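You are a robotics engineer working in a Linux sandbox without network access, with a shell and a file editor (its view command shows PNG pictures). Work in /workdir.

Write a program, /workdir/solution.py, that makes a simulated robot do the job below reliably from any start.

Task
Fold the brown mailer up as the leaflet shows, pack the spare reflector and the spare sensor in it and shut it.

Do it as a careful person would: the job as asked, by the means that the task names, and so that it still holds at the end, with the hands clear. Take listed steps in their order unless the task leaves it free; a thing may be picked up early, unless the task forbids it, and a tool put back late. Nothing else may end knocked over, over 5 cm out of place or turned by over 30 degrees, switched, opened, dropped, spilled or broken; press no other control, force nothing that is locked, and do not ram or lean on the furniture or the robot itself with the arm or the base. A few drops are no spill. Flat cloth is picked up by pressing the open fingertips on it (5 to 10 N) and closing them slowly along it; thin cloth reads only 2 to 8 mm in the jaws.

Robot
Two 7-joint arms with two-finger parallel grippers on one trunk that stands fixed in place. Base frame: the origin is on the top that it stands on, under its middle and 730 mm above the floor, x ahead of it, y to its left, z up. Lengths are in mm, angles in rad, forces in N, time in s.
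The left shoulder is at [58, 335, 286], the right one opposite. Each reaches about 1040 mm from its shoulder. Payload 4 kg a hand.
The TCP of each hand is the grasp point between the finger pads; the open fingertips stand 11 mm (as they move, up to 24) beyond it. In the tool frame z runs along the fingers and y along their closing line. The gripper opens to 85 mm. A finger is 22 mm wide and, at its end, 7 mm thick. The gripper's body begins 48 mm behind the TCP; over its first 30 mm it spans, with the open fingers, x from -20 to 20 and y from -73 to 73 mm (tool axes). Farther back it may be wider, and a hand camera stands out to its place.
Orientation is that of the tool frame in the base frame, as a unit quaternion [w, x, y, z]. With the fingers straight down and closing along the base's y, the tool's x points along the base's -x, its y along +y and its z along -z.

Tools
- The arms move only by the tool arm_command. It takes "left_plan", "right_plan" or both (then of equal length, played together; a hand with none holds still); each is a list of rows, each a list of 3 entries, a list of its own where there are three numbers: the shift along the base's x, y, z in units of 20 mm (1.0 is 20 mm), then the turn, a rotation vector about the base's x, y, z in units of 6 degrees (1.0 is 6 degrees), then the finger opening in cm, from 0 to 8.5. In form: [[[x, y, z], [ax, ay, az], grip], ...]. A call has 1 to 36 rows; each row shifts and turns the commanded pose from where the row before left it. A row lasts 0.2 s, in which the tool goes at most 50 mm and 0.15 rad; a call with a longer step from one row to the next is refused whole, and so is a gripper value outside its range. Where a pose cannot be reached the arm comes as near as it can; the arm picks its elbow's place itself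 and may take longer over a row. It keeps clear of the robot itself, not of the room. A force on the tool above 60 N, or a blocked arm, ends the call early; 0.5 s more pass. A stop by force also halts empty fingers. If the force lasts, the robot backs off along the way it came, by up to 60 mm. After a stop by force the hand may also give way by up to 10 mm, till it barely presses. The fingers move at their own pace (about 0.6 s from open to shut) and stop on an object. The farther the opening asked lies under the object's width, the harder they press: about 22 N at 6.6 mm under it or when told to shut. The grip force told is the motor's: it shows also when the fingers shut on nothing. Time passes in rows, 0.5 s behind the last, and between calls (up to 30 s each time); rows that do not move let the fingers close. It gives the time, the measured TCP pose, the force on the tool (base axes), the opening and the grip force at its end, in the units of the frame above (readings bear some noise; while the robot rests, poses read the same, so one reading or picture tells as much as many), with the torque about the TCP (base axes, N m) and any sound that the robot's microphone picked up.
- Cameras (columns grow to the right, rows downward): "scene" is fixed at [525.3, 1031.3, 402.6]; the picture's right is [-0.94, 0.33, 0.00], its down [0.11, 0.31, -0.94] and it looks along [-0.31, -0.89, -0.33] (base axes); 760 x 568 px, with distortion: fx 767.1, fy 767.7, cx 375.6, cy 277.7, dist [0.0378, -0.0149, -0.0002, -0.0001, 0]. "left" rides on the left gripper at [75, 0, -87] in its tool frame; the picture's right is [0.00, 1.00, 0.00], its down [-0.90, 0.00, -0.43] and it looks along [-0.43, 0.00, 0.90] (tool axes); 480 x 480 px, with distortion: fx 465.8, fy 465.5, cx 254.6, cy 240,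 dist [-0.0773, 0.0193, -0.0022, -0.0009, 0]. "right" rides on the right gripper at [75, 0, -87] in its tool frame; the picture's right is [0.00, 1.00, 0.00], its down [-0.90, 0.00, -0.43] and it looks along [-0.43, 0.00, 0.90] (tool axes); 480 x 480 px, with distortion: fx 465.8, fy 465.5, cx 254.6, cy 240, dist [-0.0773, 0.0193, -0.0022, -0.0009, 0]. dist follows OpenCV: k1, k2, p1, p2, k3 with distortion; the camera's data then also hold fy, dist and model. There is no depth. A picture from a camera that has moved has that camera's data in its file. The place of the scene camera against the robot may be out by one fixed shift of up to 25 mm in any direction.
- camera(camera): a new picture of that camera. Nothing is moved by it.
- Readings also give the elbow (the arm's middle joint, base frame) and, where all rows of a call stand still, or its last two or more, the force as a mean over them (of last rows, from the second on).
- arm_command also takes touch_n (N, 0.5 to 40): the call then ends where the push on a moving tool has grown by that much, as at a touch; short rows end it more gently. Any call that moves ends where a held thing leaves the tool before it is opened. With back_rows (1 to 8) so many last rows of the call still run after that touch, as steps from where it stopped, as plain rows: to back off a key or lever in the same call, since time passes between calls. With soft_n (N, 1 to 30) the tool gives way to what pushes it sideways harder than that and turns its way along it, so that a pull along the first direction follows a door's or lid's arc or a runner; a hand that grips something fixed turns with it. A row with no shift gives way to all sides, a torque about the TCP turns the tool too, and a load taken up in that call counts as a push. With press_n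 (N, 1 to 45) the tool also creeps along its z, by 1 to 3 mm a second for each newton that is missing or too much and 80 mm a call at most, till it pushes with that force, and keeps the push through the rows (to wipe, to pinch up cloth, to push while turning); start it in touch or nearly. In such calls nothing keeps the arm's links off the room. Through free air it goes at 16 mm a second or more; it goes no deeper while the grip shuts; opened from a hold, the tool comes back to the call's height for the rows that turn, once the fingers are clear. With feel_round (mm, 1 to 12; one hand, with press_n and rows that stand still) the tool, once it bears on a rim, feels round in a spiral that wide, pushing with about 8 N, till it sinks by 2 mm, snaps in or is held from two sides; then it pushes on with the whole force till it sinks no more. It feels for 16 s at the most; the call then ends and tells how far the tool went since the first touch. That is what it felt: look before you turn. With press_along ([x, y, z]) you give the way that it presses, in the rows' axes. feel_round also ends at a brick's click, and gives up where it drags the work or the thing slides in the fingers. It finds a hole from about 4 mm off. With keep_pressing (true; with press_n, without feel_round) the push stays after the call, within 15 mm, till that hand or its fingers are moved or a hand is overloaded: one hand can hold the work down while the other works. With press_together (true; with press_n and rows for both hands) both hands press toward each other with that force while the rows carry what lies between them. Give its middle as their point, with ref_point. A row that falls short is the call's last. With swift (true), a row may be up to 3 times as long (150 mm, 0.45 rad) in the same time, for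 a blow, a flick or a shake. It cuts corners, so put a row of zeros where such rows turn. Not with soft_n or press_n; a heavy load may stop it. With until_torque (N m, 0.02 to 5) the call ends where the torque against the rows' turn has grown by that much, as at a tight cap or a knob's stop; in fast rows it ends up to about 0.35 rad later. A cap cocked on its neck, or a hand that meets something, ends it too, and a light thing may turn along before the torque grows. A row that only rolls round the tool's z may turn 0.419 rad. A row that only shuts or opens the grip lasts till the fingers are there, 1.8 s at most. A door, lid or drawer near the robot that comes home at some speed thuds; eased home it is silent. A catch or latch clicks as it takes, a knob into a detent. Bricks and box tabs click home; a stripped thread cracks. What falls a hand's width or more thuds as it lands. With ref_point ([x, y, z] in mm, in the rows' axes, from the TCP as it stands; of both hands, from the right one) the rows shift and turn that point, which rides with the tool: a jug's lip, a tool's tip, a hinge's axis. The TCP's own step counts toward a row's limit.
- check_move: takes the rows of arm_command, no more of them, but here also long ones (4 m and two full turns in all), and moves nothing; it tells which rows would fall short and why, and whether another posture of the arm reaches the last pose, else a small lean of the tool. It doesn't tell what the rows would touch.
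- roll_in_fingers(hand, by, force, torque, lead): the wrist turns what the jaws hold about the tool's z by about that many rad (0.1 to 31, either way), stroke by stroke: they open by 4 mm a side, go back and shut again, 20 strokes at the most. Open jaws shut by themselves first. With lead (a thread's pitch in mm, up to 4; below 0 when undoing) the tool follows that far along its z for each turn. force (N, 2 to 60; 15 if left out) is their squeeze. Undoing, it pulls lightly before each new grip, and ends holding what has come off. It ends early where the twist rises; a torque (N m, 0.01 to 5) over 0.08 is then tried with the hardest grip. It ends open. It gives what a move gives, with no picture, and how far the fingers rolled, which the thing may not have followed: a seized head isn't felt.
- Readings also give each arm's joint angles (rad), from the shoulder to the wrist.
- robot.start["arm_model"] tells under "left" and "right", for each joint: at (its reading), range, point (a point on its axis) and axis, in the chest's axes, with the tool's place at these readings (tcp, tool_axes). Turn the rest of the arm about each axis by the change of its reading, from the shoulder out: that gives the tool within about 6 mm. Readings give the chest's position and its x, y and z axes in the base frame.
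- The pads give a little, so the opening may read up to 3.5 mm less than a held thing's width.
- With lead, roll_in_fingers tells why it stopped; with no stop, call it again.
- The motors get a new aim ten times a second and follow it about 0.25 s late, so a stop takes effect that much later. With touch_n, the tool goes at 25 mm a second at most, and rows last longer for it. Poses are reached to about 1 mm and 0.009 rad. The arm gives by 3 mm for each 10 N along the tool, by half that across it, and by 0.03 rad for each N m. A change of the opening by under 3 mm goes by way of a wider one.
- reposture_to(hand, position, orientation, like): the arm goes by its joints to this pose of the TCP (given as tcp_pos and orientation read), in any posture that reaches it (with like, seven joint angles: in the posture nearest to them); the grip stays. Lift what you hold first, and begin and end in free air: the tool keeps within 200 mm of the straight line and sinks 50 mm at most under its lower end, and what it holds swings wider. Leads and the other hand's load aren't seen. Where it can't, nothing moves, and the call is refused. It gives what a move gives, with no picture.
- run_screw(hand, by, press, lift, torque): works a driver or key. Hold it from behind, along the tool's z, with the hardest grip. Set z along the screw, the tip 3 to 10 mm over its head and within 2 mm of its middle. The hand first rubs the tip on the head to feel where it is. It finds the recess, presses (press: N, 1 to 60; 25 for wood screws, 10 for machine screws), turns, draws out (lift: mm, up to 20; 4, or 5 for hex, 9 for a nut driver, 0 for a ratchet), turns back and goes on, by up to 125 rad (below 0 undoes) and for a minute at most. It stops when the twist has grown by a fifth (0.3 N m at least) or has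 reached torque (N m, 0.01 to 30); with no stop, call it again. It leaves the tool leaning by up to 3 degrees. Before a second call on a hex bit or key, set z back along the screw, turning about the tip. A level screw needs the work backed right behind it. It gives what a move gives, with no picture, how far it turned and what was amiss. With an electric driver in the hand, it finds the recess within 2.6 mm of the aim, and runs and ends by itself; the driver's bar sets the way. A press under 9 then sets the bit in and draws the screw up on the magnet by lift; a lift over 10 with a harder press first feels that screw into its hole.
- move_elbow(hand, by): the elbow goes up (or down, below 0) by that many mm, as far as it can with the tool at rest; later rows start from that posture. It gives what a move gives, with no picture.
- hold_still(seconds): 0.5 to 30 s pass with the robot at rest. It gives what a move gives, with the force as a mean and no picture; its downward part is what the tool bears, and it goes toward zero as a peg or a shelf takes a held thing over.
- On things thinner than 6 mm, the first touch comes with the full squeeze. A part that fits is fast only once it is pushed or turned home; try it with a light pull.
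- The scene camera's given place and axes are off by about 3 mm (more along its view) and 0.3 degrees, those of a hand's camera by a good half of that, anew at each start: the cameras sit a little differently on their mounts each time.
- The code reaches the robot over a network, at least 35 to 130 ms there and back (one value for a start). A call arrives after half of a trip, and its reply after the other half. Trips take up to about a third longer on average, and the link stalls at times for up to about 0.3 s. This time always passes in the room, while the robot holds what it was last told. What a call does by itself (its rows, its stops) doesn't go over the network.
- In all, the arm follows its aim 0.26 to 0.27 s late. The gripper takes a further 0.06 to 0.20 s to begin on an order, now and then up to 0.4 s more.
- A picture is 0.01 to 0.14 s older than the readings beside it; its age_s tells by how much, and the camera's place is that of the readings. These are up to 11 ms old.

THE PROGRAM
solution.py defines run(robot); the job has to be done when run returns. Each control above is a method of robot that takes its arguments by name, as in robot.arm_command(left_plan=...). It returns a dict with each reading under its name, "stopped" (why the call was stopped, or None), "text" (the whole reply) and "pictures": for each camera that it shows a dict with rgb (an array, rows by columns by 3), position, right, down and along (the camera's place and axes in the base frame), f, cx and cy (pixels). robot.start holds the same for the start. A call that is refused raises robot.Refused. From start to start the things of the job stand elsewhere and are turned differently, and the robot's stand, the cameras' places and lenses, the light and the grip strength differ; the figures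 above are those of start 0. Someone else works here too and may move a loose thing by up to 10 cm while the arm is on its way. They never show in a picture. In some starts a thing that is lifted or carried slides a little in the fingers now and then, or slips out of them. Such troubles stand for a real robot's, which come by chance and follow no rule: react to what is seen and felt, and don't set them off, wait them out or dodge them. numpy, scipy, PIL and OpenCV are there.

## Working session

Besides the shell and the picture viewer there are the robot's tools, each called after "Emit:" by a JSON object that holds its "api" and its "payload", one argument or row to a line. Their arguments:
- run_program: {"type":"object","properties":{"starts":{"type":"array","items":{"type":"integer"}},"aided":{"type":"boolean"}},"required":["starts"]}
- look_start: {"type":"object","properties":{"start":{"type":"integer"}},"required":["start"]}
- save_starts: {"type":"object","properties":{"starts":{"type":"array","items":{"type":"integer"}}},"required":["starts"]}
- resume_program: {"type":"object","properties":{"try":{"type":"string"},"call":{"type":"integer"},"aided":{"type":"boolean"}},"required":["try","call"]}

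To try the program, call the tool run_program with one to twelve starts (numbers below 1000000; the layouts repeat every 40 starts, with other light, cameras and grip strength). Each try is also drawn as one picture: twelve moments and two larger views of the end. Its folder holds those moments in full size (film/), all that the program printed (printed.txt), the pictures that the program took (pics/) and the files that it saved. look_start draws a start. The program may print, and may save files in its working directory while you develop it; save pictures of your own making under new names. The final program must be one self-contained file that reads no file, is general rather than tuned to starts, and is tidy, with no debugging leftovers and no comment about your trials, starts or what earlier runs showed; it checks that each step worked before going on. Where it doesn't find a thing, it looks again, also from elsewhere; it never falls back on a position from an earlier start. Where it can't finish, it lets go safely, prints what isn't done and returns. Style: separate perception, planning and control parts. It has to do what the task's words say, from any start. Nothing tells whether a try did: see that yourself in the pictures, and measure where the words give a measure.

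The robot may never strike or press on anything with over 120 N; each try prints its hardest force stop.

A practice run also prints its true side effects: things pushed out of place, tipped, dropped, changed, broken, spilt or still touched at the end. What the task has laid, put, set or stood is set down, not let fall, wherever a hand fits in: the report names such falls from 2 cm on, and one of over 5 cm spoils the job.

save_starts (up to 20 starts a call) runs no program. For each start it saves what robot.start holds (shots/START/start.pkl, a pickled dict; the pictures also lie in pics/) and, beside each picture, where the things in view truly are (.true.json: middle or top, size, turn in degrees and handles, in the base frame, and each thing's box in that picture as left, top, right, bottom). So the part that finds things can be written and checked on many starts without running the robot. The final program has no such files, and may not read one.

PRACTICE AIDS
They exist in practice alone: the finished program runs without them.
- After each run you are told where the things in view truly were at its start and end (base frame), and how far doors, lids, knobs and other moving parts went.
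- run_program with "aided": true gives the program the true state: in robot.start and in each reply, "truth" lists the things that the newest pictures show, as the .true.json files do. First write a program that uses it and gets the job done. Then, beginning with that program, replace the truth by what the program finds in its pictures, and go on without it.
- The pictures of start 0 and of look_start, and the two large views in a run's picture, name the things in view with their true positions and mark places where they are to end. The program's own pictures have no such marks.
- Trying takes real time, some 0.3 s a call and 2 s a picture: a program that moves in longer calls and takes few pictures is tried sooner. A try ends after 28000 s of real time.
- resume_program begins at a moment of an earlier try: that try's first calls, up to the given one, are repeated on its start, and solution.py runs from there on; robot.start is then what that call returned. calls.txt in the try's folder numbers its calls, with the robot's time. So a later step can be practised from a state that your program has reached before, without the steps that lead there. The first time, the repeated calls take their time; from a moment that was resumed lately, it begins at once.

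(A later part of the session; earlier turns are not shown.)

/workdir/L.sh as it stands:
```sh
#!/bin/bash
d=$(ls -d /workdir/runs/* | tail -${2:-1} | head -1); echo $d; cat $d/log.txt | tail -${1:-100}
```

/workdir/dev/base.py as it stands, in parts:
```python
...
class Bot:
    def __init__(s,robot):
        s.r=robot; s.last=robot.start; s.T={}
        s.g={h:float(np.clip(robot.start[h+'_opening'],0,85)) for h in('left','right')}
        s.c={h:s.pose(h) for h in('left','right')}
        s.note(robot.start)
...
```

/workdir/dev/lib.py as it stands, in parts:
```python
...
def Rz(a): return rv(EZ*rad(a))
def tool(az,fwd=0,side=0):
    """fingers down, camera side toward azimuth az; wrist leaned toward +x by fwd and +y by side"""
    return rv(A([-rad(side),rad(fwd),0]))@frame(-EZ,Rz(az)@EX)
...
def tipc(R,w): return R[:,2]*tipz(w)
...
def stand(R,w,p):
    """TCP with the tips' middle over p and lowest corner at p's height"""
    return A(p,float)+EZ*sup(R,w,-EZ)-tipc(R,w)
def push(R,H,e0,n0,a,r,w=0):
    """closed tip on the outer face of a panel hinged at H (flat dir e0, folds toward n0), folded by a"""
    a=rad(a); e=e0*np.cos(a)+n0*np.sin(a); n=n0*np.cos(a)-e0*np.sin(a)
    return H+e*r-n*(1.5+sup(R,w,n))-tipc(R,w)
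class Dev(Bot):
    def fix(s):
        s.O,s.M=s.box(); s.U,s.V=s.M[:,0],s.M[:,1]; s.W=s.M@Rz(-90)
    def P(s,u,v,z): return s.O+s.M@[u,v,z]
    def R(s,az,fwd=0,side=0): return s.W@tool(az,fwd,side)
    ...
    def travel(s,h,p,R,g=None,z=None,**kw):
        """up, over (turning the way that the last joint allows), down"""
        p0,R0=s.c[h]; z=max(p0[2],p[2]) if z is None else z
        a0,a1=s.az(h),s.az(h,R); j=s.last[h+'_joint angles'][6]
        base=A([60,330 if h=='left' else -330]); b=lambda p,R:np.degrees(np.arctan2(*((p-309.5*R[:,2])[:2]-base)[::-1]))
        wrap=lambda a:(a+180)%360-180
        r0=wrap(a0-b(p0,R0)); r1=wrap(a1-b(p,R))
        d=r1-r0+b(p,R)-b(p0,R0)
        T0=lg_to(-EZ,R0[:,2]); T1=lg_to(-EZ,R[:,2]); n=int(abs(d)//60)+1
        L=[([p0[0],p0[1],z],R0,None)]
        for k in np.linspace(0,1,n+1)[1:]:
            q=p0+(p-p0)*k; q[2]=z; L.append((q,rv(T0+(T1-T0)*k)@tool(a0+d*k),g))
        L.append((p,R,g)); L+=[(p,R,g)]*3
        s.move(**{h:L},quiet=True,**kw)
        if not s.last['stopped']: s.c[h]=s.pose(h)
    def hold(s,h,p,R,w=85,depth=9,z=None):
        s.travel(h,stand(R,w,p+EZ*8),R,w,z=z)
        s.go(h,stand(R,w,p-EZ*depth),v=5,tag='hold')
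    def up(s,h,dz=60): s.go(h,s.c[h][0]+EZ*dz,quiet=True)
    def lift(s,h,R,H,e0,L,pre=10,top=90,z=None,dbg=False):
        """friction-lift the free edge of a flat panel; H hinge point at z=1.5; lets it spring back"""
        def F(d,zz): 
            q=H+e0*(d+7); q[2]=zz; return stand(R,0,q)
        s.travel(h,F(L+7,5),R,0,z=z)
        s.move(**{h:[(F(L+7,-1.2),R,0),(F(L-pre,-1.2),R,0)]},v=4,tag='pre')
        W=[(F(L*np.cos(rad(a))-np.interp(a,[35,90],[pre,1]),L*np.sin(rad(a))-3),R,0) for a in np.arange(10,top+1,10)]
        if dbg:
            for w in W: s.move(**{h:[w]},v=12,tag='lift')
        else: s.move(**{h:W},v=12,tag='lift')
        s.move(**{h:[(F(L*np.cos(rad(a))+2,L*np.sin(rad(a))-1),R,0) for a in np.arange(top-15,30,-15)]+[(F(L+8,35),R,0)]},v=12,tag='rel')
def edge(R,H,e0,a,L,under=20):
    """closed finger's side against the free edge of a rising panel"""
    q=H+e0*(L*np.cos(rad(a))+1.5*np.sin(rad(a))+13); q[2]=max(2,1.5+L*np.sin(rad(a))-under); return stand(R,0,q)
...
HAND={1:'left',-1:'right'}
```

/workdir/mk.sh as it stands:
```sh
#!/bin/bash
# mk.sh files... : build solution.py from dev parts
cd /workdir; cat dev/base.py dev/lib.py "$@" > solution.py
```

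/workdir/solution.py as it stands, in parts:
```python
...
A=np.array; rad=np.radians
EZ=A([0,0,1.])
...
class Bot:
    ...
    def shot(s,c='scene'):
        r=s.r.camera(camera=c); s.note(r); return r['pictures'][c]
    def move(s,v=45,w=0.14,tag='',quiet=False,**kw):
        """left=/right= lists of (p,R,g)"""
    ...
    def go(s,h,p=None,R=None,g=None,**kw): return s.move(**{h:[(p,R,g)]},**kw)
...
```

Emit:
{"api": "run_program", "payload": {
  "starts": [14],
  "aided": true
}}

```text
start 14: the program ran to its end; ended at 135 s after 46 calls; force stops 0; side effects: mailer is still touched; mailer back is still touched; picture: runs/019_start14/film.png
truly, at the start (base frame, mm): brown mailer middle [279.0, 33.0, 2.0], turned 102.0 degrees; spare reflector middle [207.0, 354.0, 9.0], turned 82.0 degrees; brown mailer inside top [275.0, 32.0, 3.0], turned 102.0 degrees; spare sensor middle [159.0, -261.0, 11.0], turned 146.0 degrees; brown mailer left front ear middle [401.0, -79.0, 2.0], turned to -0.0 degrees (shut 90.0, open 0.0); brown mailer right front ear middle [346.0, 185.0, 2.0], turned to -0.0 degrees (shut 90.0, open 0.0); brown mailer left wall top middle [315.0, -138.0, 2.0], turned to 0.0 degrees (shut 90.0, open 0.0); brown mailer left outer wall middle [307.0, -104.0, 2.0], turned to 0.0 degrees (shut 90.0, open 0.0); brown mailer left inner wall middle [321.0, -172.0, 2.0], turned to 0.0 degrees (shut 90.0, open 0.0); brown mailer front wall middle [375.0, 53.0, 2.0], turned to 0.0 degrees (shut 90.0, open 0.0); brown mailer right outer wall middle [251.0, 170.0, 2.0], turned to 0.0 degrees (shut 90.0, open 0.0); brown mailer right wall top middle [244.0, 204.0, 2.0], turned to 0.0 degrees (shut 90.0, open 0.0); brown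 mailer right inner wall middle [237.0, 238.0, 2.0], turned to 0.0 degrees (shut 90.0, open 0.0); brown mailer left back ear middle [212.0, -118.0, 2.0], turned to 0.0 degrees (shut 90.0, open 0.0); brown mailer right back ear middle [157.0, 146.0, 2.0], turned to 0.0 degrees (shut 90.0, open 0.0); brown mailer back wall middle [183.0, 13.0, 2.0], turned to -0.0 degrees (shut 90.0, open 0.0)
truly, at the end (base frame, mm): brown mailer middle [276.0, 12.0, 2.0], turned 100.0 degrees; spare reflector middle [207.0, 354.0, 9.0], turned 82.0 degrees; brown mailer inside top [272.0, 11.0, 3.0], turned 100.0 degrees; spare sensor middle [159.0, -261.0, 11.0], turned 146.0 degrees; brown mailer right inner wall middle [240.0, 211.0, 21.0], turned to 38.2 degrees (shut 90.0, open 0.0); brown mailer left back ear middle [205.0, -138.0, 2.0], turned to 0.1 degrees (shut 90.0, open 0.0); brown mailer left outer wall middle [301.0, -126.0, 2.0], turned to 0.0 degrees (shut 90.0, open 0.0); brown mailer back wall middle [180.0, -6.0, 2.0], turned to -0.0 degrees (shut 90.0, open 0.0); brown mailer right wall top middle [245.0, 184.0, 2.0], turned to 0.1 degrees (shut 90.0, open 0.0); brown mailer left wall top middle [308.0, -160.0, 2.0], turned to -0.0 degrees (shut 90.0, open 0.0); brown mailer right outer wall middle [251.0, 150.0, 2.0], turned to -0.0 degrees (shut 90.0, open 0.0); brown mailer left inner wall middle [314.0, -194.0, 2.0], turned to -0.0 degrees (shut 90.0, open 0.0); brown mailer left lid wing middle [105.0, -142.0, 2.0], turned to 0.1 degrees (shut 90.0, open 0.0); brown mailer left front ear middle [386.0, -99.0, 29.0], turned to -36.5 degrees (shut 90.0, open 0.0); brown mailer front wall middle [346.0, 25.0, 33.0], turned to 82.0 degrees (shut 90.0, open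 0.0); brown mailer right front ear middle [298.0, 126.0, 36.0], turned to 83.8 degrees (shut 90.0, open 0.0)
truly, parts that move: brown mailer left front ear turns from 90 (shut) to 0 (open) degrees: -0 at the start, -77.1 to -0 on the way, -36.5 at the end; brown mailer right front ear turns from 90 (shut) to 0 (open) degrees: -0 at the start, -77.1 to 159.5 on the way, 83.8 at the end; brown mailer left wall top turns from 90 (shut) to 0 (open) degrees: 0 at the start, 0 to 0 on the way, -0 at the end; brown mailer left outer wall turns from 90 (shut) to 0 (open) degrees: 0 at the start, 0 to 0 on the way, 0 at the end; brown mailer left inner wall turns from 90 (shut) to 0 (open) degrees: 0 at the start, 0 to 0 on the way, -0 at the end; brown mailer front wall turns from 90 (shut) to 0 (open) degrees: 0 at the start, 0 to 161.1 on the way, 82 at the end; brown mailer right outer wall turns from 90 (shut) to 0 (open) degrees: 0 at the start, -0.1 to 0.2 on the way, -0 at the end; brown mailer right wall top turns from 90 (shut) to 0 (open) degrees: 0 at the start, 0 to 9.4 on the way, 0.1 at the end
```

```bash
cd /workdir; ./L.sh
```

```text
/workdir/runs/019_start14
hold r p236,23,13 e1,-1,7 F-0,-5,17 g85 | box 279,33,2 102 t0  
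drag r p236,-8,12 e1,5,5 F-0,4,12 g88 | box 280,18,2 100 t0  
 r p234,-12,20 e-1,-0,-2 F0,-1,0 g85 | box 279,17,2 100 t0  stopped in row 1 (right hand): the held thing left the tool; the commanded pose is now the measured one
hold r p235,9,13 e1,-0,7 F-0,-2,14 g86 | box 279,17,2 100 t0  
drag r p237,-4,12 e1,4,6 F-1,3,11 g87 | box 280,15,2 99 t0  
 r p234,-9,21 e-1,-1,-0 F1,-0,-1 g85 | box 279,13,2 99 t0  stopped in row 1 (right hand): the held thing left the tool; the commanded pose is now the measured one
hold r p238,-79,13 e1,1,8 F-2,-1,24 g85 | box 279,13,2 99 t0  
pre l p415,6,24 e7,2,1 F11,2,-0 g0 | box 278,14,2 100 t0  
lift l p353,-5,84 e-3,0,0 F1,-1,-0 g0 | box 276,14,2 100 t0 F=22 
rel l p423,7,59 e-3,1,-0 F0,-0,1 g0 | box 276,14,2 100 t0 F=22 
130 l p312,53,73 e-2,-1,6 F-3,0,10 g0 | box 276,14,2 100 t0 F=123 
rest l p391,67,63 e8,2,9 F12,7,14 g0 | box 276,14,2 100 t0 F=44 
135 l p314,56,66 e-0,0,1 F3,-0,1 g0 | box 276,14,2 100 t0 F=130 
150 l p306,55,58 e1,0,4 F5,2,8 g0 | box 276,14,2 100 t0 F=142 lfe=-13 rfe=-13 
160 l p302,54,52 e2,0,8 F6,3,14 g0 | box 276,14,2 100 t0 F=148 lfe=-31 rfe=-31 
168 l p298,53,44 e0,-0,6 F3,2,12 g0 | box 276,14,2 100 t0 F=159 lfe=-69 rfe=-69 
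174 l p297,53,42 e1,-0,8 F4,2,20 g0 | box 276,14,2 100 t0 F=161 lfe=-77 rfe=-77 
rest l p384,68,62 e-2,1,1 F1,0,0 g0 | box 276,14,2 100 t0 F=82 lfe=-37 rfe=-37 
140 l p288,99,57 e-2,0,2 F1,-0,1 g0 | box 276,14,2 100 t0 F=88 rfe=137 
150 l p296,93,57 e-1,0,1 F-0,0,0 g0 | box 276,14,2 100 t0 F=84 lfe=-37 rfe=146 
160 l p305,88,57 e-1,0,1 F-1,1,0 g0 | box 276,14,2 100 t0 F=82 lfe=-37 rfe=155 
165 l p309,86,57 e-1,-0,1 F0,0,1 g0 | box 276,14,2 100 t0 F=82 lfe=-37 rfe=160 
rest l p286,157,57 e-2,1,2 F0,-0,1 g0 | box 276,14,2 100 t0 F=82 rfe=84 
pre l p159,166,27 e-2,6,1 F-1,10,-0 g0 | box 276,13,2 101 t0 rfe=84 
lift l p171,110,87 e1,3,1 F1,1,0 g0 | box 276,13,2 101 t0 lfe=-36 rfe=84 rbe=88 
rel l p158,180,64 e-0,2,2 F-0,0,0 g0 | box 276,13,2 101 t0 lfe=-36 rbe=42 
166 l p179,60,44 e-0,1,2 F0,1,1 g0 | box 276,13,2 101 t0 rfe=84 rbe=162 
rest l p165,138,61 e-1,1,1 F0,-0,-0 g0 | box 276,13,2 101 t0 rfe=84 rbe=83 
pre l p234,253,26 e-1,7,1 F-2,12,9 g0 | box 276,13,2 101 t0 F=82 lfe=-36 rfe=84 
lift l p246,193,88 e0,2,0 F-4,0,5 g0 | box 276,12,2 100 t0 lfe=-36 rfe=84 rbe=83 rT=9 rI=80 
rel l p231,265,60 e-1,2,-1 F-0,1,0 g0 | box 276,12,2 100 t0 F=82 lfe=-36 rfe=84 rI=38 
```

```bash
cd /workdir
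python - <<'EOF'
s=open('dev/lib.py').read()
s=s.replace("np.interp(a,[35,90],[pre,1]),L*np.sin(rad(a))-3)","np.interp(a,[35,90],[pre,2]),L*np.sin(rad(a))-np.interp(a,[10,35],[3,6]))")
s=s.replace("(F(L*np.cos(rad(a))+2,L*np.sin(rad(a))-1),R,0)","(F(L*np.cos(rad(a))+4,L*np.sin(rad(a))-3),R,0)")
open('dev/lib.py','w').write(s)
EOF
cat > dev/s1.py <<'EOF'
def holder(b,s,z=150): b.hold(HAND[-s],b.P(-s*85,56,3),b.R(-s*90),z=z)
def carry(b):
    b.shot(); b.fix()
    b.travel('left',A([400,250,250.]),tool(90))
    holder(b,1,200); b.fix(); h='left'; R=b.R(90)
    b.lift(h,R,b.P(-30,-66.5,1.5),-b.V,63,z=150); b.fix()
    b.travel(h,stand(R,60,b.P(35,-92,32)),R,60,z=100)
    b.move(left=[(stand(R,60,b.P(35,-72,36)),R,60),(stand(R,30,b.P(35,-66.5,36)),R,30),(stand(R,0,b.P(35,-66.5,36)),R,0)]+[(None,None,0)]*3,v=6,tag='pinch')
    b.up('right',30); b.fix()
    O=A([280,0,0.]); M=Rz(90); p,R0=b.c[h]
    b.go(h,O+M@b.M.T@(p-b.O),M@b.M.T@R0,v=8,w=0.03,tag='carry'); b.fix()
    holder(b,1,60); b.move(left=[(None,None,85)]*3,tag='open'); b.up(h,60); b.fix()
def overfold(b):
    h='left'; R=b.R(90); H=b.P(35,-66.5,1.5); R2=b.R(90,20,5)
    b.travel(h,edge(R,H,-b.V,25,72),R,0,z=110)
    b.move(left=[(edge(R,H,-b.V,a,63),R,0) for a in (40,55,68,80)]+[(push(R,H,-b.V,EZ,a,48),R,0) for a in (95,110)]+[(push(R2,H,-b.V,EZ,a,52),R2,0) for a in (125,140)],v=8,tag='140')
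    for a in (160,175,185,192):
        b.go(h,push(R2,H,-b.V,EZ,min(a,175),52)-EZ*max(0,a-175)*.9,v=3,tag=str(a))
    b.move(left=[(push(R2,H,-b.V,EZ,a,52),R2,0) for a in (165,150,135,120,100,85)]+[(stand(R2,0,b.P(35,-100,52)),R2,0)],v=8,tag='rest')
def frontear(b,s):
    b.fix(); h=HAND[s]; R=b.R(0,10); H=b.P(s*104.5,-66.5,32)
    b.travel(h,push(R,H,s*b.U,b.V,-65,45),R,0,z=130)
    b.move(**{h:[(push(R,H,s*b.U,b.V,a,45),R,0) for a in list(range(-40,161,20))+[175]]},v=10,tag='175')
    b.move(**{h:[(push(R,H,s*b.U,b.V,a,45),R,0) for a in (160,140,120,100,80,65)]},v=10,tag='rest')
def backear(b,s):
    b.fix(); h=HAND[s]; R=b.R(0,25); H=b.P(s*104.5,98,1.5)
    b.lift(h,R,H,s*b.U,62.5,z=130)
    b.move(**{h:[(edge(R,H,s*b.U,25,72),R,0)]+[(edge(R,H,s*b.U,a,62.5),R,0) for a in (40,55,68,80)]+[(push(R,H,s*b.U,EZ,a,46),R,0) for a in (95,110,125,140,155,166,175)]},v=8,tag='175')
    b.move(**{h:[(push(R,H,s*b.U,EZ,a,46),R,0) for a in (160,140,120,100,85)]+[(stand(R,0,b.P(s*140,98,46)),R,0)]},v=10,tag='rest')
def chain(b,s):
    b.fix(); h=HAND[s]; R=b.R(0,10); H=b.P(s*174,0,1.5)
    b.lift(h,R,H,s*b.U,65,z=130)
def swap(b,s):
    b.travel(HAND[-s],b.P(-s*230,-120,170),b.R(-s*90),z=170); b.travel(HAND[s],b.P(s*230,-120,170),b.R(0),z=170); b.fix(); holder(b,s)
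EOF
cat > dev/m.py <<'EOF'
def run(robot):
    b=Dev(robot); carry(b); overfold(b); frontear(b,1); backear(b,1); chain(b,1); swap(b,-1); frontear(b,-1); backear(b,-1); b.shot()
EOF
./mk.sh dev/s1.py dev/m.py; python dev/fake.py solution.py
```

```text
   !! 33 {'hh': 25} {'left': array([192.2,  59.2,  33.9])}
   !! 34 {'hh': 28} {'left': array([192.2, 140. ,  72.4])}
   !! 41 {'left j7': np.float64(-2.98)} {'left': array([224.,  85.,  22.])}
   !! 42 {'left j7': np.float64(-3.0)} {'left': array([224.,  85.,   5.])}
   !! 50 {'hh': 25} {'right': array([192.2, -59.2,  33.9])}
   !! 51 {'hh': 28} {'right': array([ 192.2, -140. ,   72.4])}
calls 52
```

```bash
cd /workdir; python - <<'EOF'
s=open('dev/base.py').read()
s=s.replace(""" g{s.last[h+'_opening']:.0f}\"""",""" g{s.last[h+'_opening']:.0f}"+(f" j7={s.last[h+'_joint angles'][6]}" if abs(s.last[h+'_joint angles'][6])>2.6 else '')""")
open('dev/base.py','w').write(s)
EOF
./mk.sh dev/s1.py dev/m.py
```

```text
(no output)
```

Emit:
{"api": "run_program", "payload": {
  "starts": [14],
  "aided": true
}}

```text
start 14: the program ran to its end; ended at 148 s after 52 calls; force stops 0; side effects: mailer is still touched; mailer back is still touched; picture: runs/020_start14/film.png
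truly, at the start (base frame, mm): brown mailer middle [279.0, 33.0, 2.0], turned 102.0 degrees; spare reflector middle [207.0, 354.0, 9.0], turned 82.0 degrees; brown mailer inside top [275.0, 32.0, 3.0], turned 102.0 degrees; spare sensor middle [159.0, -261.0, 11.0], turned 146.0 degrees; brown mailer left front ear middle [401.0, -79.0, 2.0], turned to -0.0 degrees (shut 90.0, open 0.0); brown mailer right front ear middle [346.0, 185.0, 2.0], turned to -0.0 degrees (shut 90.0, open 0.0); brown mailer left wall top middle [315.0, -138.0, 2.0], turned to 0.0 degrees (shut 90.0, open 0.0); brown mailer left outer wall middle [307.0, -104.0, 2.0], turned to 0.0 degrees (shut 90.0, open 0.0); brown mailer left inner wall middle [321.0, -172.0, 2.0], turned to 0.0 degrees (shut 90.0, open 0.0); brown mailer front wall middle [375.0, 53.0, 2.0], turned to 0.0 degrees (shut 90.0, open 0.0); brown mailer right outer wall middle [251.0, 170.0, 2.0], turned to 0.0 degrees (shut 90.0, open 0.0); brown mailer right wall top middle [244.0, 204.0, 2.0], turned to 0.0 degrees (shut 90.0, open 0.0); brown mailer right inner wall middle [237.0, 238.0, 2.0], turned to 0.0 degrees (shut 90.0, open 0.0); brown mailer left back ear middle [212.0, -118.0, 2.0], turned to 0.0 degrees (shut 90.0, open 0.0); brown mailer right back ear middle [157.0, 146.0, 2.0], turned to 0.0 degrees (shut 90.0, open 0.0); brown mailer back wall middle [183.0, 13.0, 2.0], turned to -0.0 degrees (shut 90.0, open 0.0)
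truly, at the end (base frame, mm): brown mailer middle [274.0, 34.0, 2.0], turned 103.0 degrees; spare reflector middle [269.0, 368.0, 9.0], turned 85.0 degrees; brown mailer inside top [270.0, 33.0, 3.0], turned 103.0 degrees; spare sensor middle [159.0, -261.0, 11.0], turned 146.0 degrees; brown mailer left back ear middle [203.0, -90.0, 31.0], turned to 89.3 degrees (shut 90.0, open 0.0); brown mailer right outer wall middle [243.0, 171.0, 2.0], turned to 0.0 degrees (shut 90.0, open 0.0); brown mailer back wall middle [178.0, 12.0, 2.0], turned to -0.0 degrees (shut 90.0, open 0.0); brown mailer right wall top middle [235.0, 205.0, 2.0], turned to -0.0 degrees (shut 90.0, open 0.0); brown mailer left outer wall middle [305.0, -102.0, 2.0], turned to 0.0 degrees (shut 90.0, open 0.0); brown mailer left wall top middle [312.0, -136.0, 2.0], turned to -0.0 degrees (shut 90.0, open 0.0); brown mailer left lid wing middle [109.0, -127.0, 2.0], turned to 0.1 degrees (shut 90.0, open 0.0); brown mailer left inner wall middle [320.0, -170.0, 2.0], turned to -0.0 degrees (shut 90.0, open 0.0); brown mailer right inner wall middle [228.0, 238.0, 2.0], turned to -0.0 degrees (shut 90.0, open 0.0); brown mailer right front ear middle [338.0, 187.0, 8.0], turned to -0.0 degrees (shut 90.0, open 0.0); brown mailer lid middle [84.0, -9.0, 2.0], turned to 0.0 degrees (shut 90.0, open 0.0); brown mailer front wall middle [368.0, 56.0, 8.0], turned to 12.3 degrees (shut 90.0, open 0.0)
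truly, parts that move: brown mailer left front ear turns from 90 (shut) to 0 (open) degrees: -0 at the start, -0 to -0 on the way, -0 at the end; brown mailer right front ear turns from 90 (shut) to 0 (open) degrees: -0 at the start, -0 to -0 on the way, -0 at the end; brown mailer left wall top turns from 90 (shut) to 0 (open) degrees: 0 at the start, 0 to 0 on the way, -0 at the end; brown mailer left outer wall turns from 90 (shut) to 0 (open) degrees: 0 at the start, 0 to 0 on the way, 0 at the end; brown mailer left inner wall turns from 90 (shut) to 0 (open) degrees: 0 at the start, 0 to 0 on the way, -0 at the end; brown mailer front wall turns from 90 (shut) to 0 (open) degrees: 0 at the start, 0 to 12.3 on the way, 12.3 at the end; brown mailer right outer wall turns from 90 (shut) to 0 (open) degrees: 0 at the start, 0 to 0 on the way, 0 at the end; brown mailer right wall top turns from 90 (shut) to 0 (open) degrees: 0 at the start, 0 to 0 on the way, -0 at the end
```

```bash
cd /workdir; ./L.sh
```

```text
/workdir/runs/020_start14
hold r p243,-62,13 e1,0,8 F-2,-3,19 g86 | box 279,33,2 102 t0  
pre l p417,31,24 e8,1,1 F8,2,2 g0 | box 279,33,2 102 t0  
lift l p356,17,81 e0,-1,0 F0,0,0 g0 j7=-2.604 | box 276,33,2 102 t0 F=12 
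rel l p428,35,58 e1,1,-1 F0,0,-1 g0 | box 276,33,2 102 t0 F=12 
pinch l p333,81,58 e-1,0,-2 F1,-0,-0 g0 | box 276,33,2 102 t0 F=12 
carry l p346,34,57 e0,-1,-3 F0,-0,-0 g0 | box 276,33,2 102 t0 F=12 
hold r p240,-61,13 e1,1,8 F-2,-0,23 g86 | box 276,33,2 102 t0 F=12 
open l p346,35,58 e0,-0,-3 F1,0,0 g85 | box 276,33,2 102 t0 F=12 
140 l p304,78,60 e-1,1,-1 F-0,-0,-0 g0 | box 276,33,2 102 t0 F=12 
160 l p293,76,44 e-1,1,-0 F1,1,-0 g0 | box 276,33,2 102 t0 F=12 
175 l p291,75,32 e-0,0,-1 F-1,0,0 g0 | box 276,33,2 102 t0 F=12 
185 l p290,75,26 e-1,1,3 F-0,1,10 g0 | box 276,33,2 102 t0 F=12 
192 l p290,75,26 e-1,1,9 F-3,3,26 g0 | box 276,33,2 102 t0 F=12 
rest l p374,92,77 e-0,1,-1 F-1,-1,0 g0 | box 276,33,2 102 t0 F=12 
175 l p317,102,55 e1,-1,-1 F-1,-1,1 g0 | box 276,33,2 102 t0 F=12 
rest l p284,175,56 e0,-1,-0 F1,0,-1 g0 | box 276,33,2 102 t0 F=12 
pre l p152,179,26 e-5,4,1 F-2,13,1 g0 | box 275,32,2 103 t0  
lift l p168,119,83 e1,-3,0 F1,1,6 g0 | box 275,31,2 103 t0 rbe=93 
rel l p152,191,61 e0,-1,-0 F-0,-0,-0 g0 | box 275,31,2 103 t0 rbe=45 
175 l p178,71,35 e0,-2,1 F-2,2,6 g0 | box 275,31,2 103 t0 rbe=172 
rest l p161,149,72 e0,-3,-0 F-1,0,-0 g0 | box 275,31,2 103 t0 rbe=90 
pre l p224,276,57 e-2,14,33 F-0,-0,-0 g0 | box 275,31,2 103 t0   left hand out of reach, approached as far as the arm can: row 5 (row 5: joint 4 at its end (1 is at the shoulder); short by 5.0 mm and 0.0 rad)
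lift l p239,205,84 e-0,-1,-0 F0,-0,-0 g0 | box 275,31,2 103 t0 rbe=90 
rel l p223,280,62 e1,0,2 F-0,-0,-0 g0 | box 275,32,2 103 t0  
hold l p202,101,13 e1,-1,8 F2,1,22 g86 j7=-3.051 | box 275,32,2 103 t0 F=12 rbe=90 
175 r p342,-15,58 e1,0,2 F-0,-0,0 g0 | box 275,32,2 103 t0 F=12 rbe=90 
rest r p342,-95,57 e1,-1,1 F0,-1,1 g0 | box 275,32,2 103 t0 F=12 rbe=90 
pre r p227,-154,26 e0,-6,1 F3,-14,4 g0 | box 274,33,2 103 t0 rbe=89 
lift r p213,-95,83 e-1,-0,0 F0,-1,4 g0 | box 274,34,2 103 t0 lbe=90 rbe=89 
rel r p230,-166,61 e-0,-1,-1 F1,0,0 g0 | box 274,34,2 103 t0 lbe=43 rbe=89 
175 r p202,-47,35 e-0,-1,1 F-1,-1,5 g0 | box 274,34,2 103 t0 lbe=172 rbe=89 
rest r p219,-124,72 e-2,-0,-0 F0,0,-1 g0 | box 274,34,2 103 t0 lbe=89 rbe=89 
```

```bash
cd /workdir; python - <<'EOF'
s=open('dev/lib.py').read()
a=s.index("    def lift("); b=s.index("def edge(")
s=s[:a]+'''    def lift(s,h,R,H,e0,L,pre=11,z=None):
        """first pass: friction-lift the free edge of a flat panel a little; H hinge point at z=1.5"""
        def F(d,zz): 
            q=H+e0*(d+7); q[2]=zz; return stand(R,0,q)
        s.travel(h,F(L+7,5),R,0,z=z)
        W=[(F(L+7,-1.2),R,0),(F(L+1,-1.2),R,0),(F(L-5,-1.2),R,0),(F(L-pre,-1.2),R,0),(F(L-pre,-1.2),R,0)]
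        W+=[(F(L*np.cos(rad(a))-pre,L*np.sin(rad(a))-3),R,0) for a in (15,30,42)]
        s.move(**{h:W},v=20,tag='lift')
        s.move(**{h:[(F(L+3,22),R,0),(F(L+16,14),R,0),(F(L+16,2),R,0)]},v=12,tag='rel')
    def rise(s,h,R,H,e0,L,top=80,R2=None,dbg=False):
        """second pass: from below the lifted edge"""
        R2=R if R2 is None else R2
        def F(a,pre,under,R):
            q=H+e0*(L*np.cos(rad(a))+1.5*np.sin(rad(a))+13-pre); q[2]=max(1,1.5+L*np.sin(rad(a))-under); return (stand(R,0,q),R,0)
        W=[F(10,8,12,R),F(20,8,12,R),F(32,8,14,R),F(45,6,17,R),F(57,3,20,R),F(68,0,20,R),F(80,0,20,R)]
        if dbg:
            for w in W: s.move(**{h:[w]},v=12,tag='rise')
        else: s.move(**{h:W},v=12,tag='rise')
'''+s[b:]
s=s.replace("w=85,depth=9","w=85,depth=12")
open('dev/lib.py','w').write(s)
EOF
cat > dev/s1.py <<'EOF'
def holder(b,s,z=150): b.hold(HAND[-s],b.P(-s*85,56,3),b.R(-s*78),z=z)
def carry(b):
    b.shot(); b.fix()
    b.travel('left',A([450,250,250.]),tool(-90))
    b.hold('right',b.P(0,35,3),b.R(180),z=200); b.fix(); h='left'; R=b.R(-90); H=b.P(40,-66.5,1.5)
    b.lift(h,R,H,-b.V,63,z=150); b.rise(h,R,H,-b.V,63,dbg=True)
    b.move(left=[(edge(R,H,-b.V,a,66),R,0) for a in (68,55,40,25)],v=12,tag='rel'); b.fix()
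    R=b.R(-90,20)
    def G(a,r,w): return (b.P(40,-66.5-r*np.cos(rad(a)),1.5+r*np.sin(rad(a)))-tipc(R,w),R,w)
    p,_,_=G(48,38,60); b.travel(h,p-R[:,2]*35,R,60,z=100)
    b.move(left=[G(48,38,60),G(58,38,40),G(66,38,20),G(70,38,0)]+[(None,None,0)]*3,v=8,tag='pinch')
    b.up('right',30); b.fix()
    O=A([280,0,0.]); M=Rz(90); p,R0=b.c[h]
    b.go(h,O+M@b.M.T@(p-b.O),M@b.M.T@R0,v=8,w=0.03,tag='carry'); b.fix()
    b.hold('right',b.P(-15,50,3),b.R(180,-10),z=60); R=b.c[h][1]; b.move(left=[(None,None,60)]*3+[(b.c[h][0]-R[:,2]*35+b.V*-15,R,60)],tag='open'); b.fix()
def overfold(b):
    h='left'; R=b.R(-90); H=b.P(35,-66.5,1.5); R2=b.R(-90,20,5)
    b.travel(h,edge(R,H,-b.V,25,72),R,0,z=110)
    b.move(left=[(edge(R,H,-b.V,a,63),R,0) for a in (40,55,68,80)]+[(push(R,H,-b.V,EZ,a,48),R,0) for a in (95,110)]+[(push(R2,H,-b.V,EZ,a,52),R2,0) for a in (125,140)],v=8,tag='140')
    for a in (160,175,185,192):
        b.go(h,push(R2,H,-b.V,EZ,min(a,175),52)-EZ*max(0,a-175)*.9,v=3,tag=str(a))
    b.move(left=[(push(R2,H,-b.V,EZ,a,52),R2,0) for a in (165,150,135,120,100,85)]+[(stand(R2,0,b.P(35,-100,52)),R2,0)],v=8,tag='rest')
def frontear(b,s):
    b.fix(); h=HAND[s]; R=b.R(0,10); H=b.P(s*104.5,-66.5,32)
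    b.travel(h,push(R,H,s*b.U,b.V,-65,45),R,0,z=130)
    b.move(**{h:[(push(R,H,s*b.U,b.V,a,45),R,0) for a in list(range(-40,161,20))+[175]]},v=10,tag='175')
    b.move(**{h:[(push(R,H,s*b.U,b.V,a,45),R,0) for a in (160,140,120,100,80,65)]},v=10,tag='rest')
def backear(b,s):
    b.fix(); h=HAND[s]; R=b.R(0,25); H=b.P(s*104.5,98,1.5)
    b.lift(h,R,H,s*b.U,62.5,pre=9,z=130); b.rise(h,R,H,s*b.U,62.5)
    b.move(**{h:[(push(R,H,s*b.U,EZ,a,46),R,0) for a in (95,110,125,140,155,166,175)]},v=8,tag='175')
    b.move(**{h:[(push(R,H,s*b.U,EZ,a,46),R,0) for a in (160,140,120,100,85)]+[(stand(R,0,b.P(s*140,98,46)),R,0)]},v=10,tag='rest')
def chain(b,s):
    b.fix(); h=HAND[s]; R=b.R(0,12); H=b.P(s*176,15,1.5)
    b.lift(h,R,H,s*b.U,63,z=130); b.rise(h,R,H,s*b.U,63,dbg=True)
    b.move(**{h:[(edge(R,H,s*b.U,a,66),R,0) for a in (68,55,40,20)]},v=12,tag='rel')
def swap(b,s):
    b.travel(HAND[-s],b.P(-s*230,-120,170),b.R(0),z=170); b.travel(HAND[s],b.P(s*230,-120,170),b.R(0),z=170); b.fix(); holder(b,s)
EOF
cat > dev/m.py <<'EOF'
def run(robot):
    b=Dev(robot); carry(b); overfold(b); swap(b,-1); frontear(b,-1); backear(b,-1); swap(b,1); frontear(b,1); backear(b,1); chain(b,1); b.shot()
EOF
./mk.sh dev/s1.py dev/m.py; python dev/fake.py solution.py
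```

```text
   !! 12 {'hh': 34} {'left': array([392.1,  40. ,  58.6])}
   !! 13 {'hh': 29} {'left': array([384.5,  40. ,  64.1])}
   !! 14 {'hh': 24} {'left': array([371.9,  40. ,  67.8])}
   !! 15 {'hh': 25} {'left': array([420. ,  40. ,  33.6])}
   !! 17 {'hh': 33} {'left': array([367.8,  40. ,  60. ])}
   !! 18 {'hh': 34} {'right': array([245.,   0.,  32.])}
   !! 19 {'hh': 34} {'left': array([367.8,  40. ,  60. ])}
   !! 20 {'hh': 34} {'right': array([228.1, -15. ,  23.7])}
   !! 24 {'hh': 29} {'left': array([317.8,  37.1,  61.1])}
   !! 25 {'hh': 29} {'left': array([306.7,  37.1,  44.2])}
   !! 26 {'hh': 29} {'left': array([303.3,  37.1,  32.8])}
   !! 27 {'hh': 28} {'left': array([303.3,  37.1,  23.8])}
   !! 28 {'hh': 29} {'left': array([303.3,  37.1,  17.5])}
   !! 29 {'hh': 29} {'left': array([388.3,  37.1,  77.8])}
   !! 41 {'hh': 25} {'right': array([192.2, -59.2,  33.9])}
   !! 42 {'hh': 26} {'right': array([ 192.2, -140. ,   72.4])}
   !! 54 {'hh': 25} {'left': array([192.2,  59.2,  33.9])}
   !! 55 {'hh': 26} {'left': array([192.2, 140. ,  72.4])}
calls 67
```

```bash
cd /workdir && ls dev runs && cat dev/base.py
```

```text
dev:
base.py
cam.py
fake.py
lib.py
m.py
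model.py
p1.py
p2.py
p3.py
p4.py
s1.py
top.py

runs:
002_start1
004_start9
005_start15
006_start14
007_start14
008_start14
009_start14
010_start14
011_start14
012_start14
013_start14
014_start14
015_start14
016_start14
017_start14
018_start14
019_start14
020_start14
import numpy as np, cv2, pickle
from scipy.spatial.transform import Rotation as Rot
np.set_printoptions(precision=1, suppress=True, linewidth=200)
A=np.array; rad=np.radians
EZ=A([0,0,1.])
def unit(v):
    v=np.asarray(v,float); return v/np.linalg.norm(v)
def q2R(q): return Rot.from_quat([q[1],q[2],q[3],q[0]]).as_matrix()
def R2q(R):
    q=Rot.from_matrix(R).as_quat(); return [float(q[3]),float(q[0]),float(q[1]),float(q[2])]
def rv(v): return Rot.from_rotvec(v).as_matrix()
def lg(R): return Rot.from_matrix(R).as_rotvec()
def frame(z,x):
    z=unit(z); x=np.asarray(x,float); x=unit(x-z*(x@z)); return np.column_stack([x,np.cross(z,x),z])
def campose(pos,target,up):
    al=unit(np.array(target,float)-pos); up=np.array(up,float); dn=-unit(up-al*(up@al))
    x=-0.902*dn-0.432*al; z=-0.432*dn+0.902*al
    R=frame(z,x); return np.array(pos,float)-R@[75,0,-87],R
def tipz(w): return 11+np.sqrt(57.5**2-(w/2-5.5)**2)-44
SH={'front wall':'F','back wall':'B','lid':'Lid','tuck flap':'T','left front ear':'lfe','right front ear':'rfe','left back ear':'lbe','right back ear':'rbe','left outer wall':'lO','left wall top':'lT','left inner wall':'lI','right outer wall':'rO','right wall top':'rT','right inner wall':'rI','left lid wing':'lW','right lid wing':'rW'}
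LOG=open('log.txt','w')
def log(*a): print(*a,file=LOG,flush=True)
class Bot:
    def __init__(s,robot):
        s.r=robot; s.last=robot.start; s.T={}
        s.g={h:float(np.clip(robot.start[h+'_opening'],0,85)) for h in('left','right')}
        s.c={h:s.pose(h) for h in('left','right')}
        s.note(robot.start)
    def note(s,r):
        s.seen=[t['name'] for t in r.get('truth',[])]
        for t in r.get('truth',[]): s.T[t['name']]=t
    def pose(s,h): return np.array(s.last[h+'_tcp_pos']),q2R(s.last[h+'_orientation'])
    def F(s,h): return A(s.last[h+'_contact_force'])
    def box(s):
        t=s.T['brown mailer']; O=A(t['centre']); O[2]=0
        y=rad(t['yaw'])
        return O,rv([0,0,y])
    def state(s):
        t=s.T['brown mailer']
        return f"box {t['centre'][0]:.0f},{t['centre'][1]:.0f},{t['centre'][2]:.0f} {t['yaw']:.0f} t{t['tilt']} "+' '.join(f"{v}={s.T['brown mailer '+k]['now']:.0f}" for k,v in SH.items() if 'brown mailer '+k in s.seen and abs(s.T['brown mailer '+k]['now'])>0.5)
    def shot(s,c='scene'):
        r=s.r.camera(camera=c); s.note(r); return r['pictures'][c]
    def move(s,v=45,w=0.14,tag='',quiet=False,**kw):
        """left=/right= lists of (p,R,g)"""
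        W={h:kw.pop(h) for h in('left','right') if h in kw}
        N=max(len(x) for x in W.values()); rows={h:[] for h in W}
        for i in range(N):
            seg={}
            for h,L in W.items():
                p,R,g=L[min(i,len(L)-1)]; p0,R0=s.c[h]
                p=p0 if p is None else A(p,float); R=R0 if R is None else R; g=s.g[h] if g is None else g
                seg[h]=(p-p0,lg(R@R0.T),g); s.c[h]=(p,R); s.g[h]=g
            n=int(max(1,max(max(np.ceil(np.linalg.norm(d)/v),np.ceil(np.linalg.norm(t)/w)) for d,t,g in seg.values())))
            for h,(d,t,g) in seg.items(): rows[h]+=[[list(d/n/20),list(np.degrees(t)/n/6),g/10]]*n
        n=len(next(iter(rows.values())))
        for i in range(0,n,36):
            s.last=s.r.arm_command(**{h+'_plan':rows[h][i:i+36] for h in W},**kw); s.note(s.last)
            if s.last['stopped']: break
        if not quiet or s.last['stopped']:
            o=tag
            for h in W:
                p,R=s.pose(h); f=lambda v:','.join(f'{x:.0f}' for x in v); o+=f" {h[0]} p{f(p)} e{f(p-s.c[h][0])} F{f(s.F(h))} g{s.last[h+'_opening']:.0f}"+(f" j7={s.last[h+'_joint angles'][6]}" if abs(s.last[h+'_joint angles'][6])>2.6 else '')
            log(o,'|',s.state() if 'brown mailer' in s.T else '',s.last['stopped'] or '',*[l[:200] for l in s.last['text'].split('\n') if 'reach' in l or 'sound' in l or 'heard' in l])
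        if s.last['stopped'] or 'press_n' in kw or 'soft_n' in kw or 'out of reach' in s.last['text']:
            end={h:s.c[h] for h in W}
            for h in W: s.c[h]=s.pose(h)
            if s.last['stopped'] and 'left the tool' in s.last['stopped']:
                s.move(v=v,w=w,quiet=True,**{h:[(*end[h],s.g[h])] for h in W})
        return s.last
    def go(s,h,p=None,R=None,g=None,**kw): return s.move(**{h:[(p,R,g)]},**kw)
```

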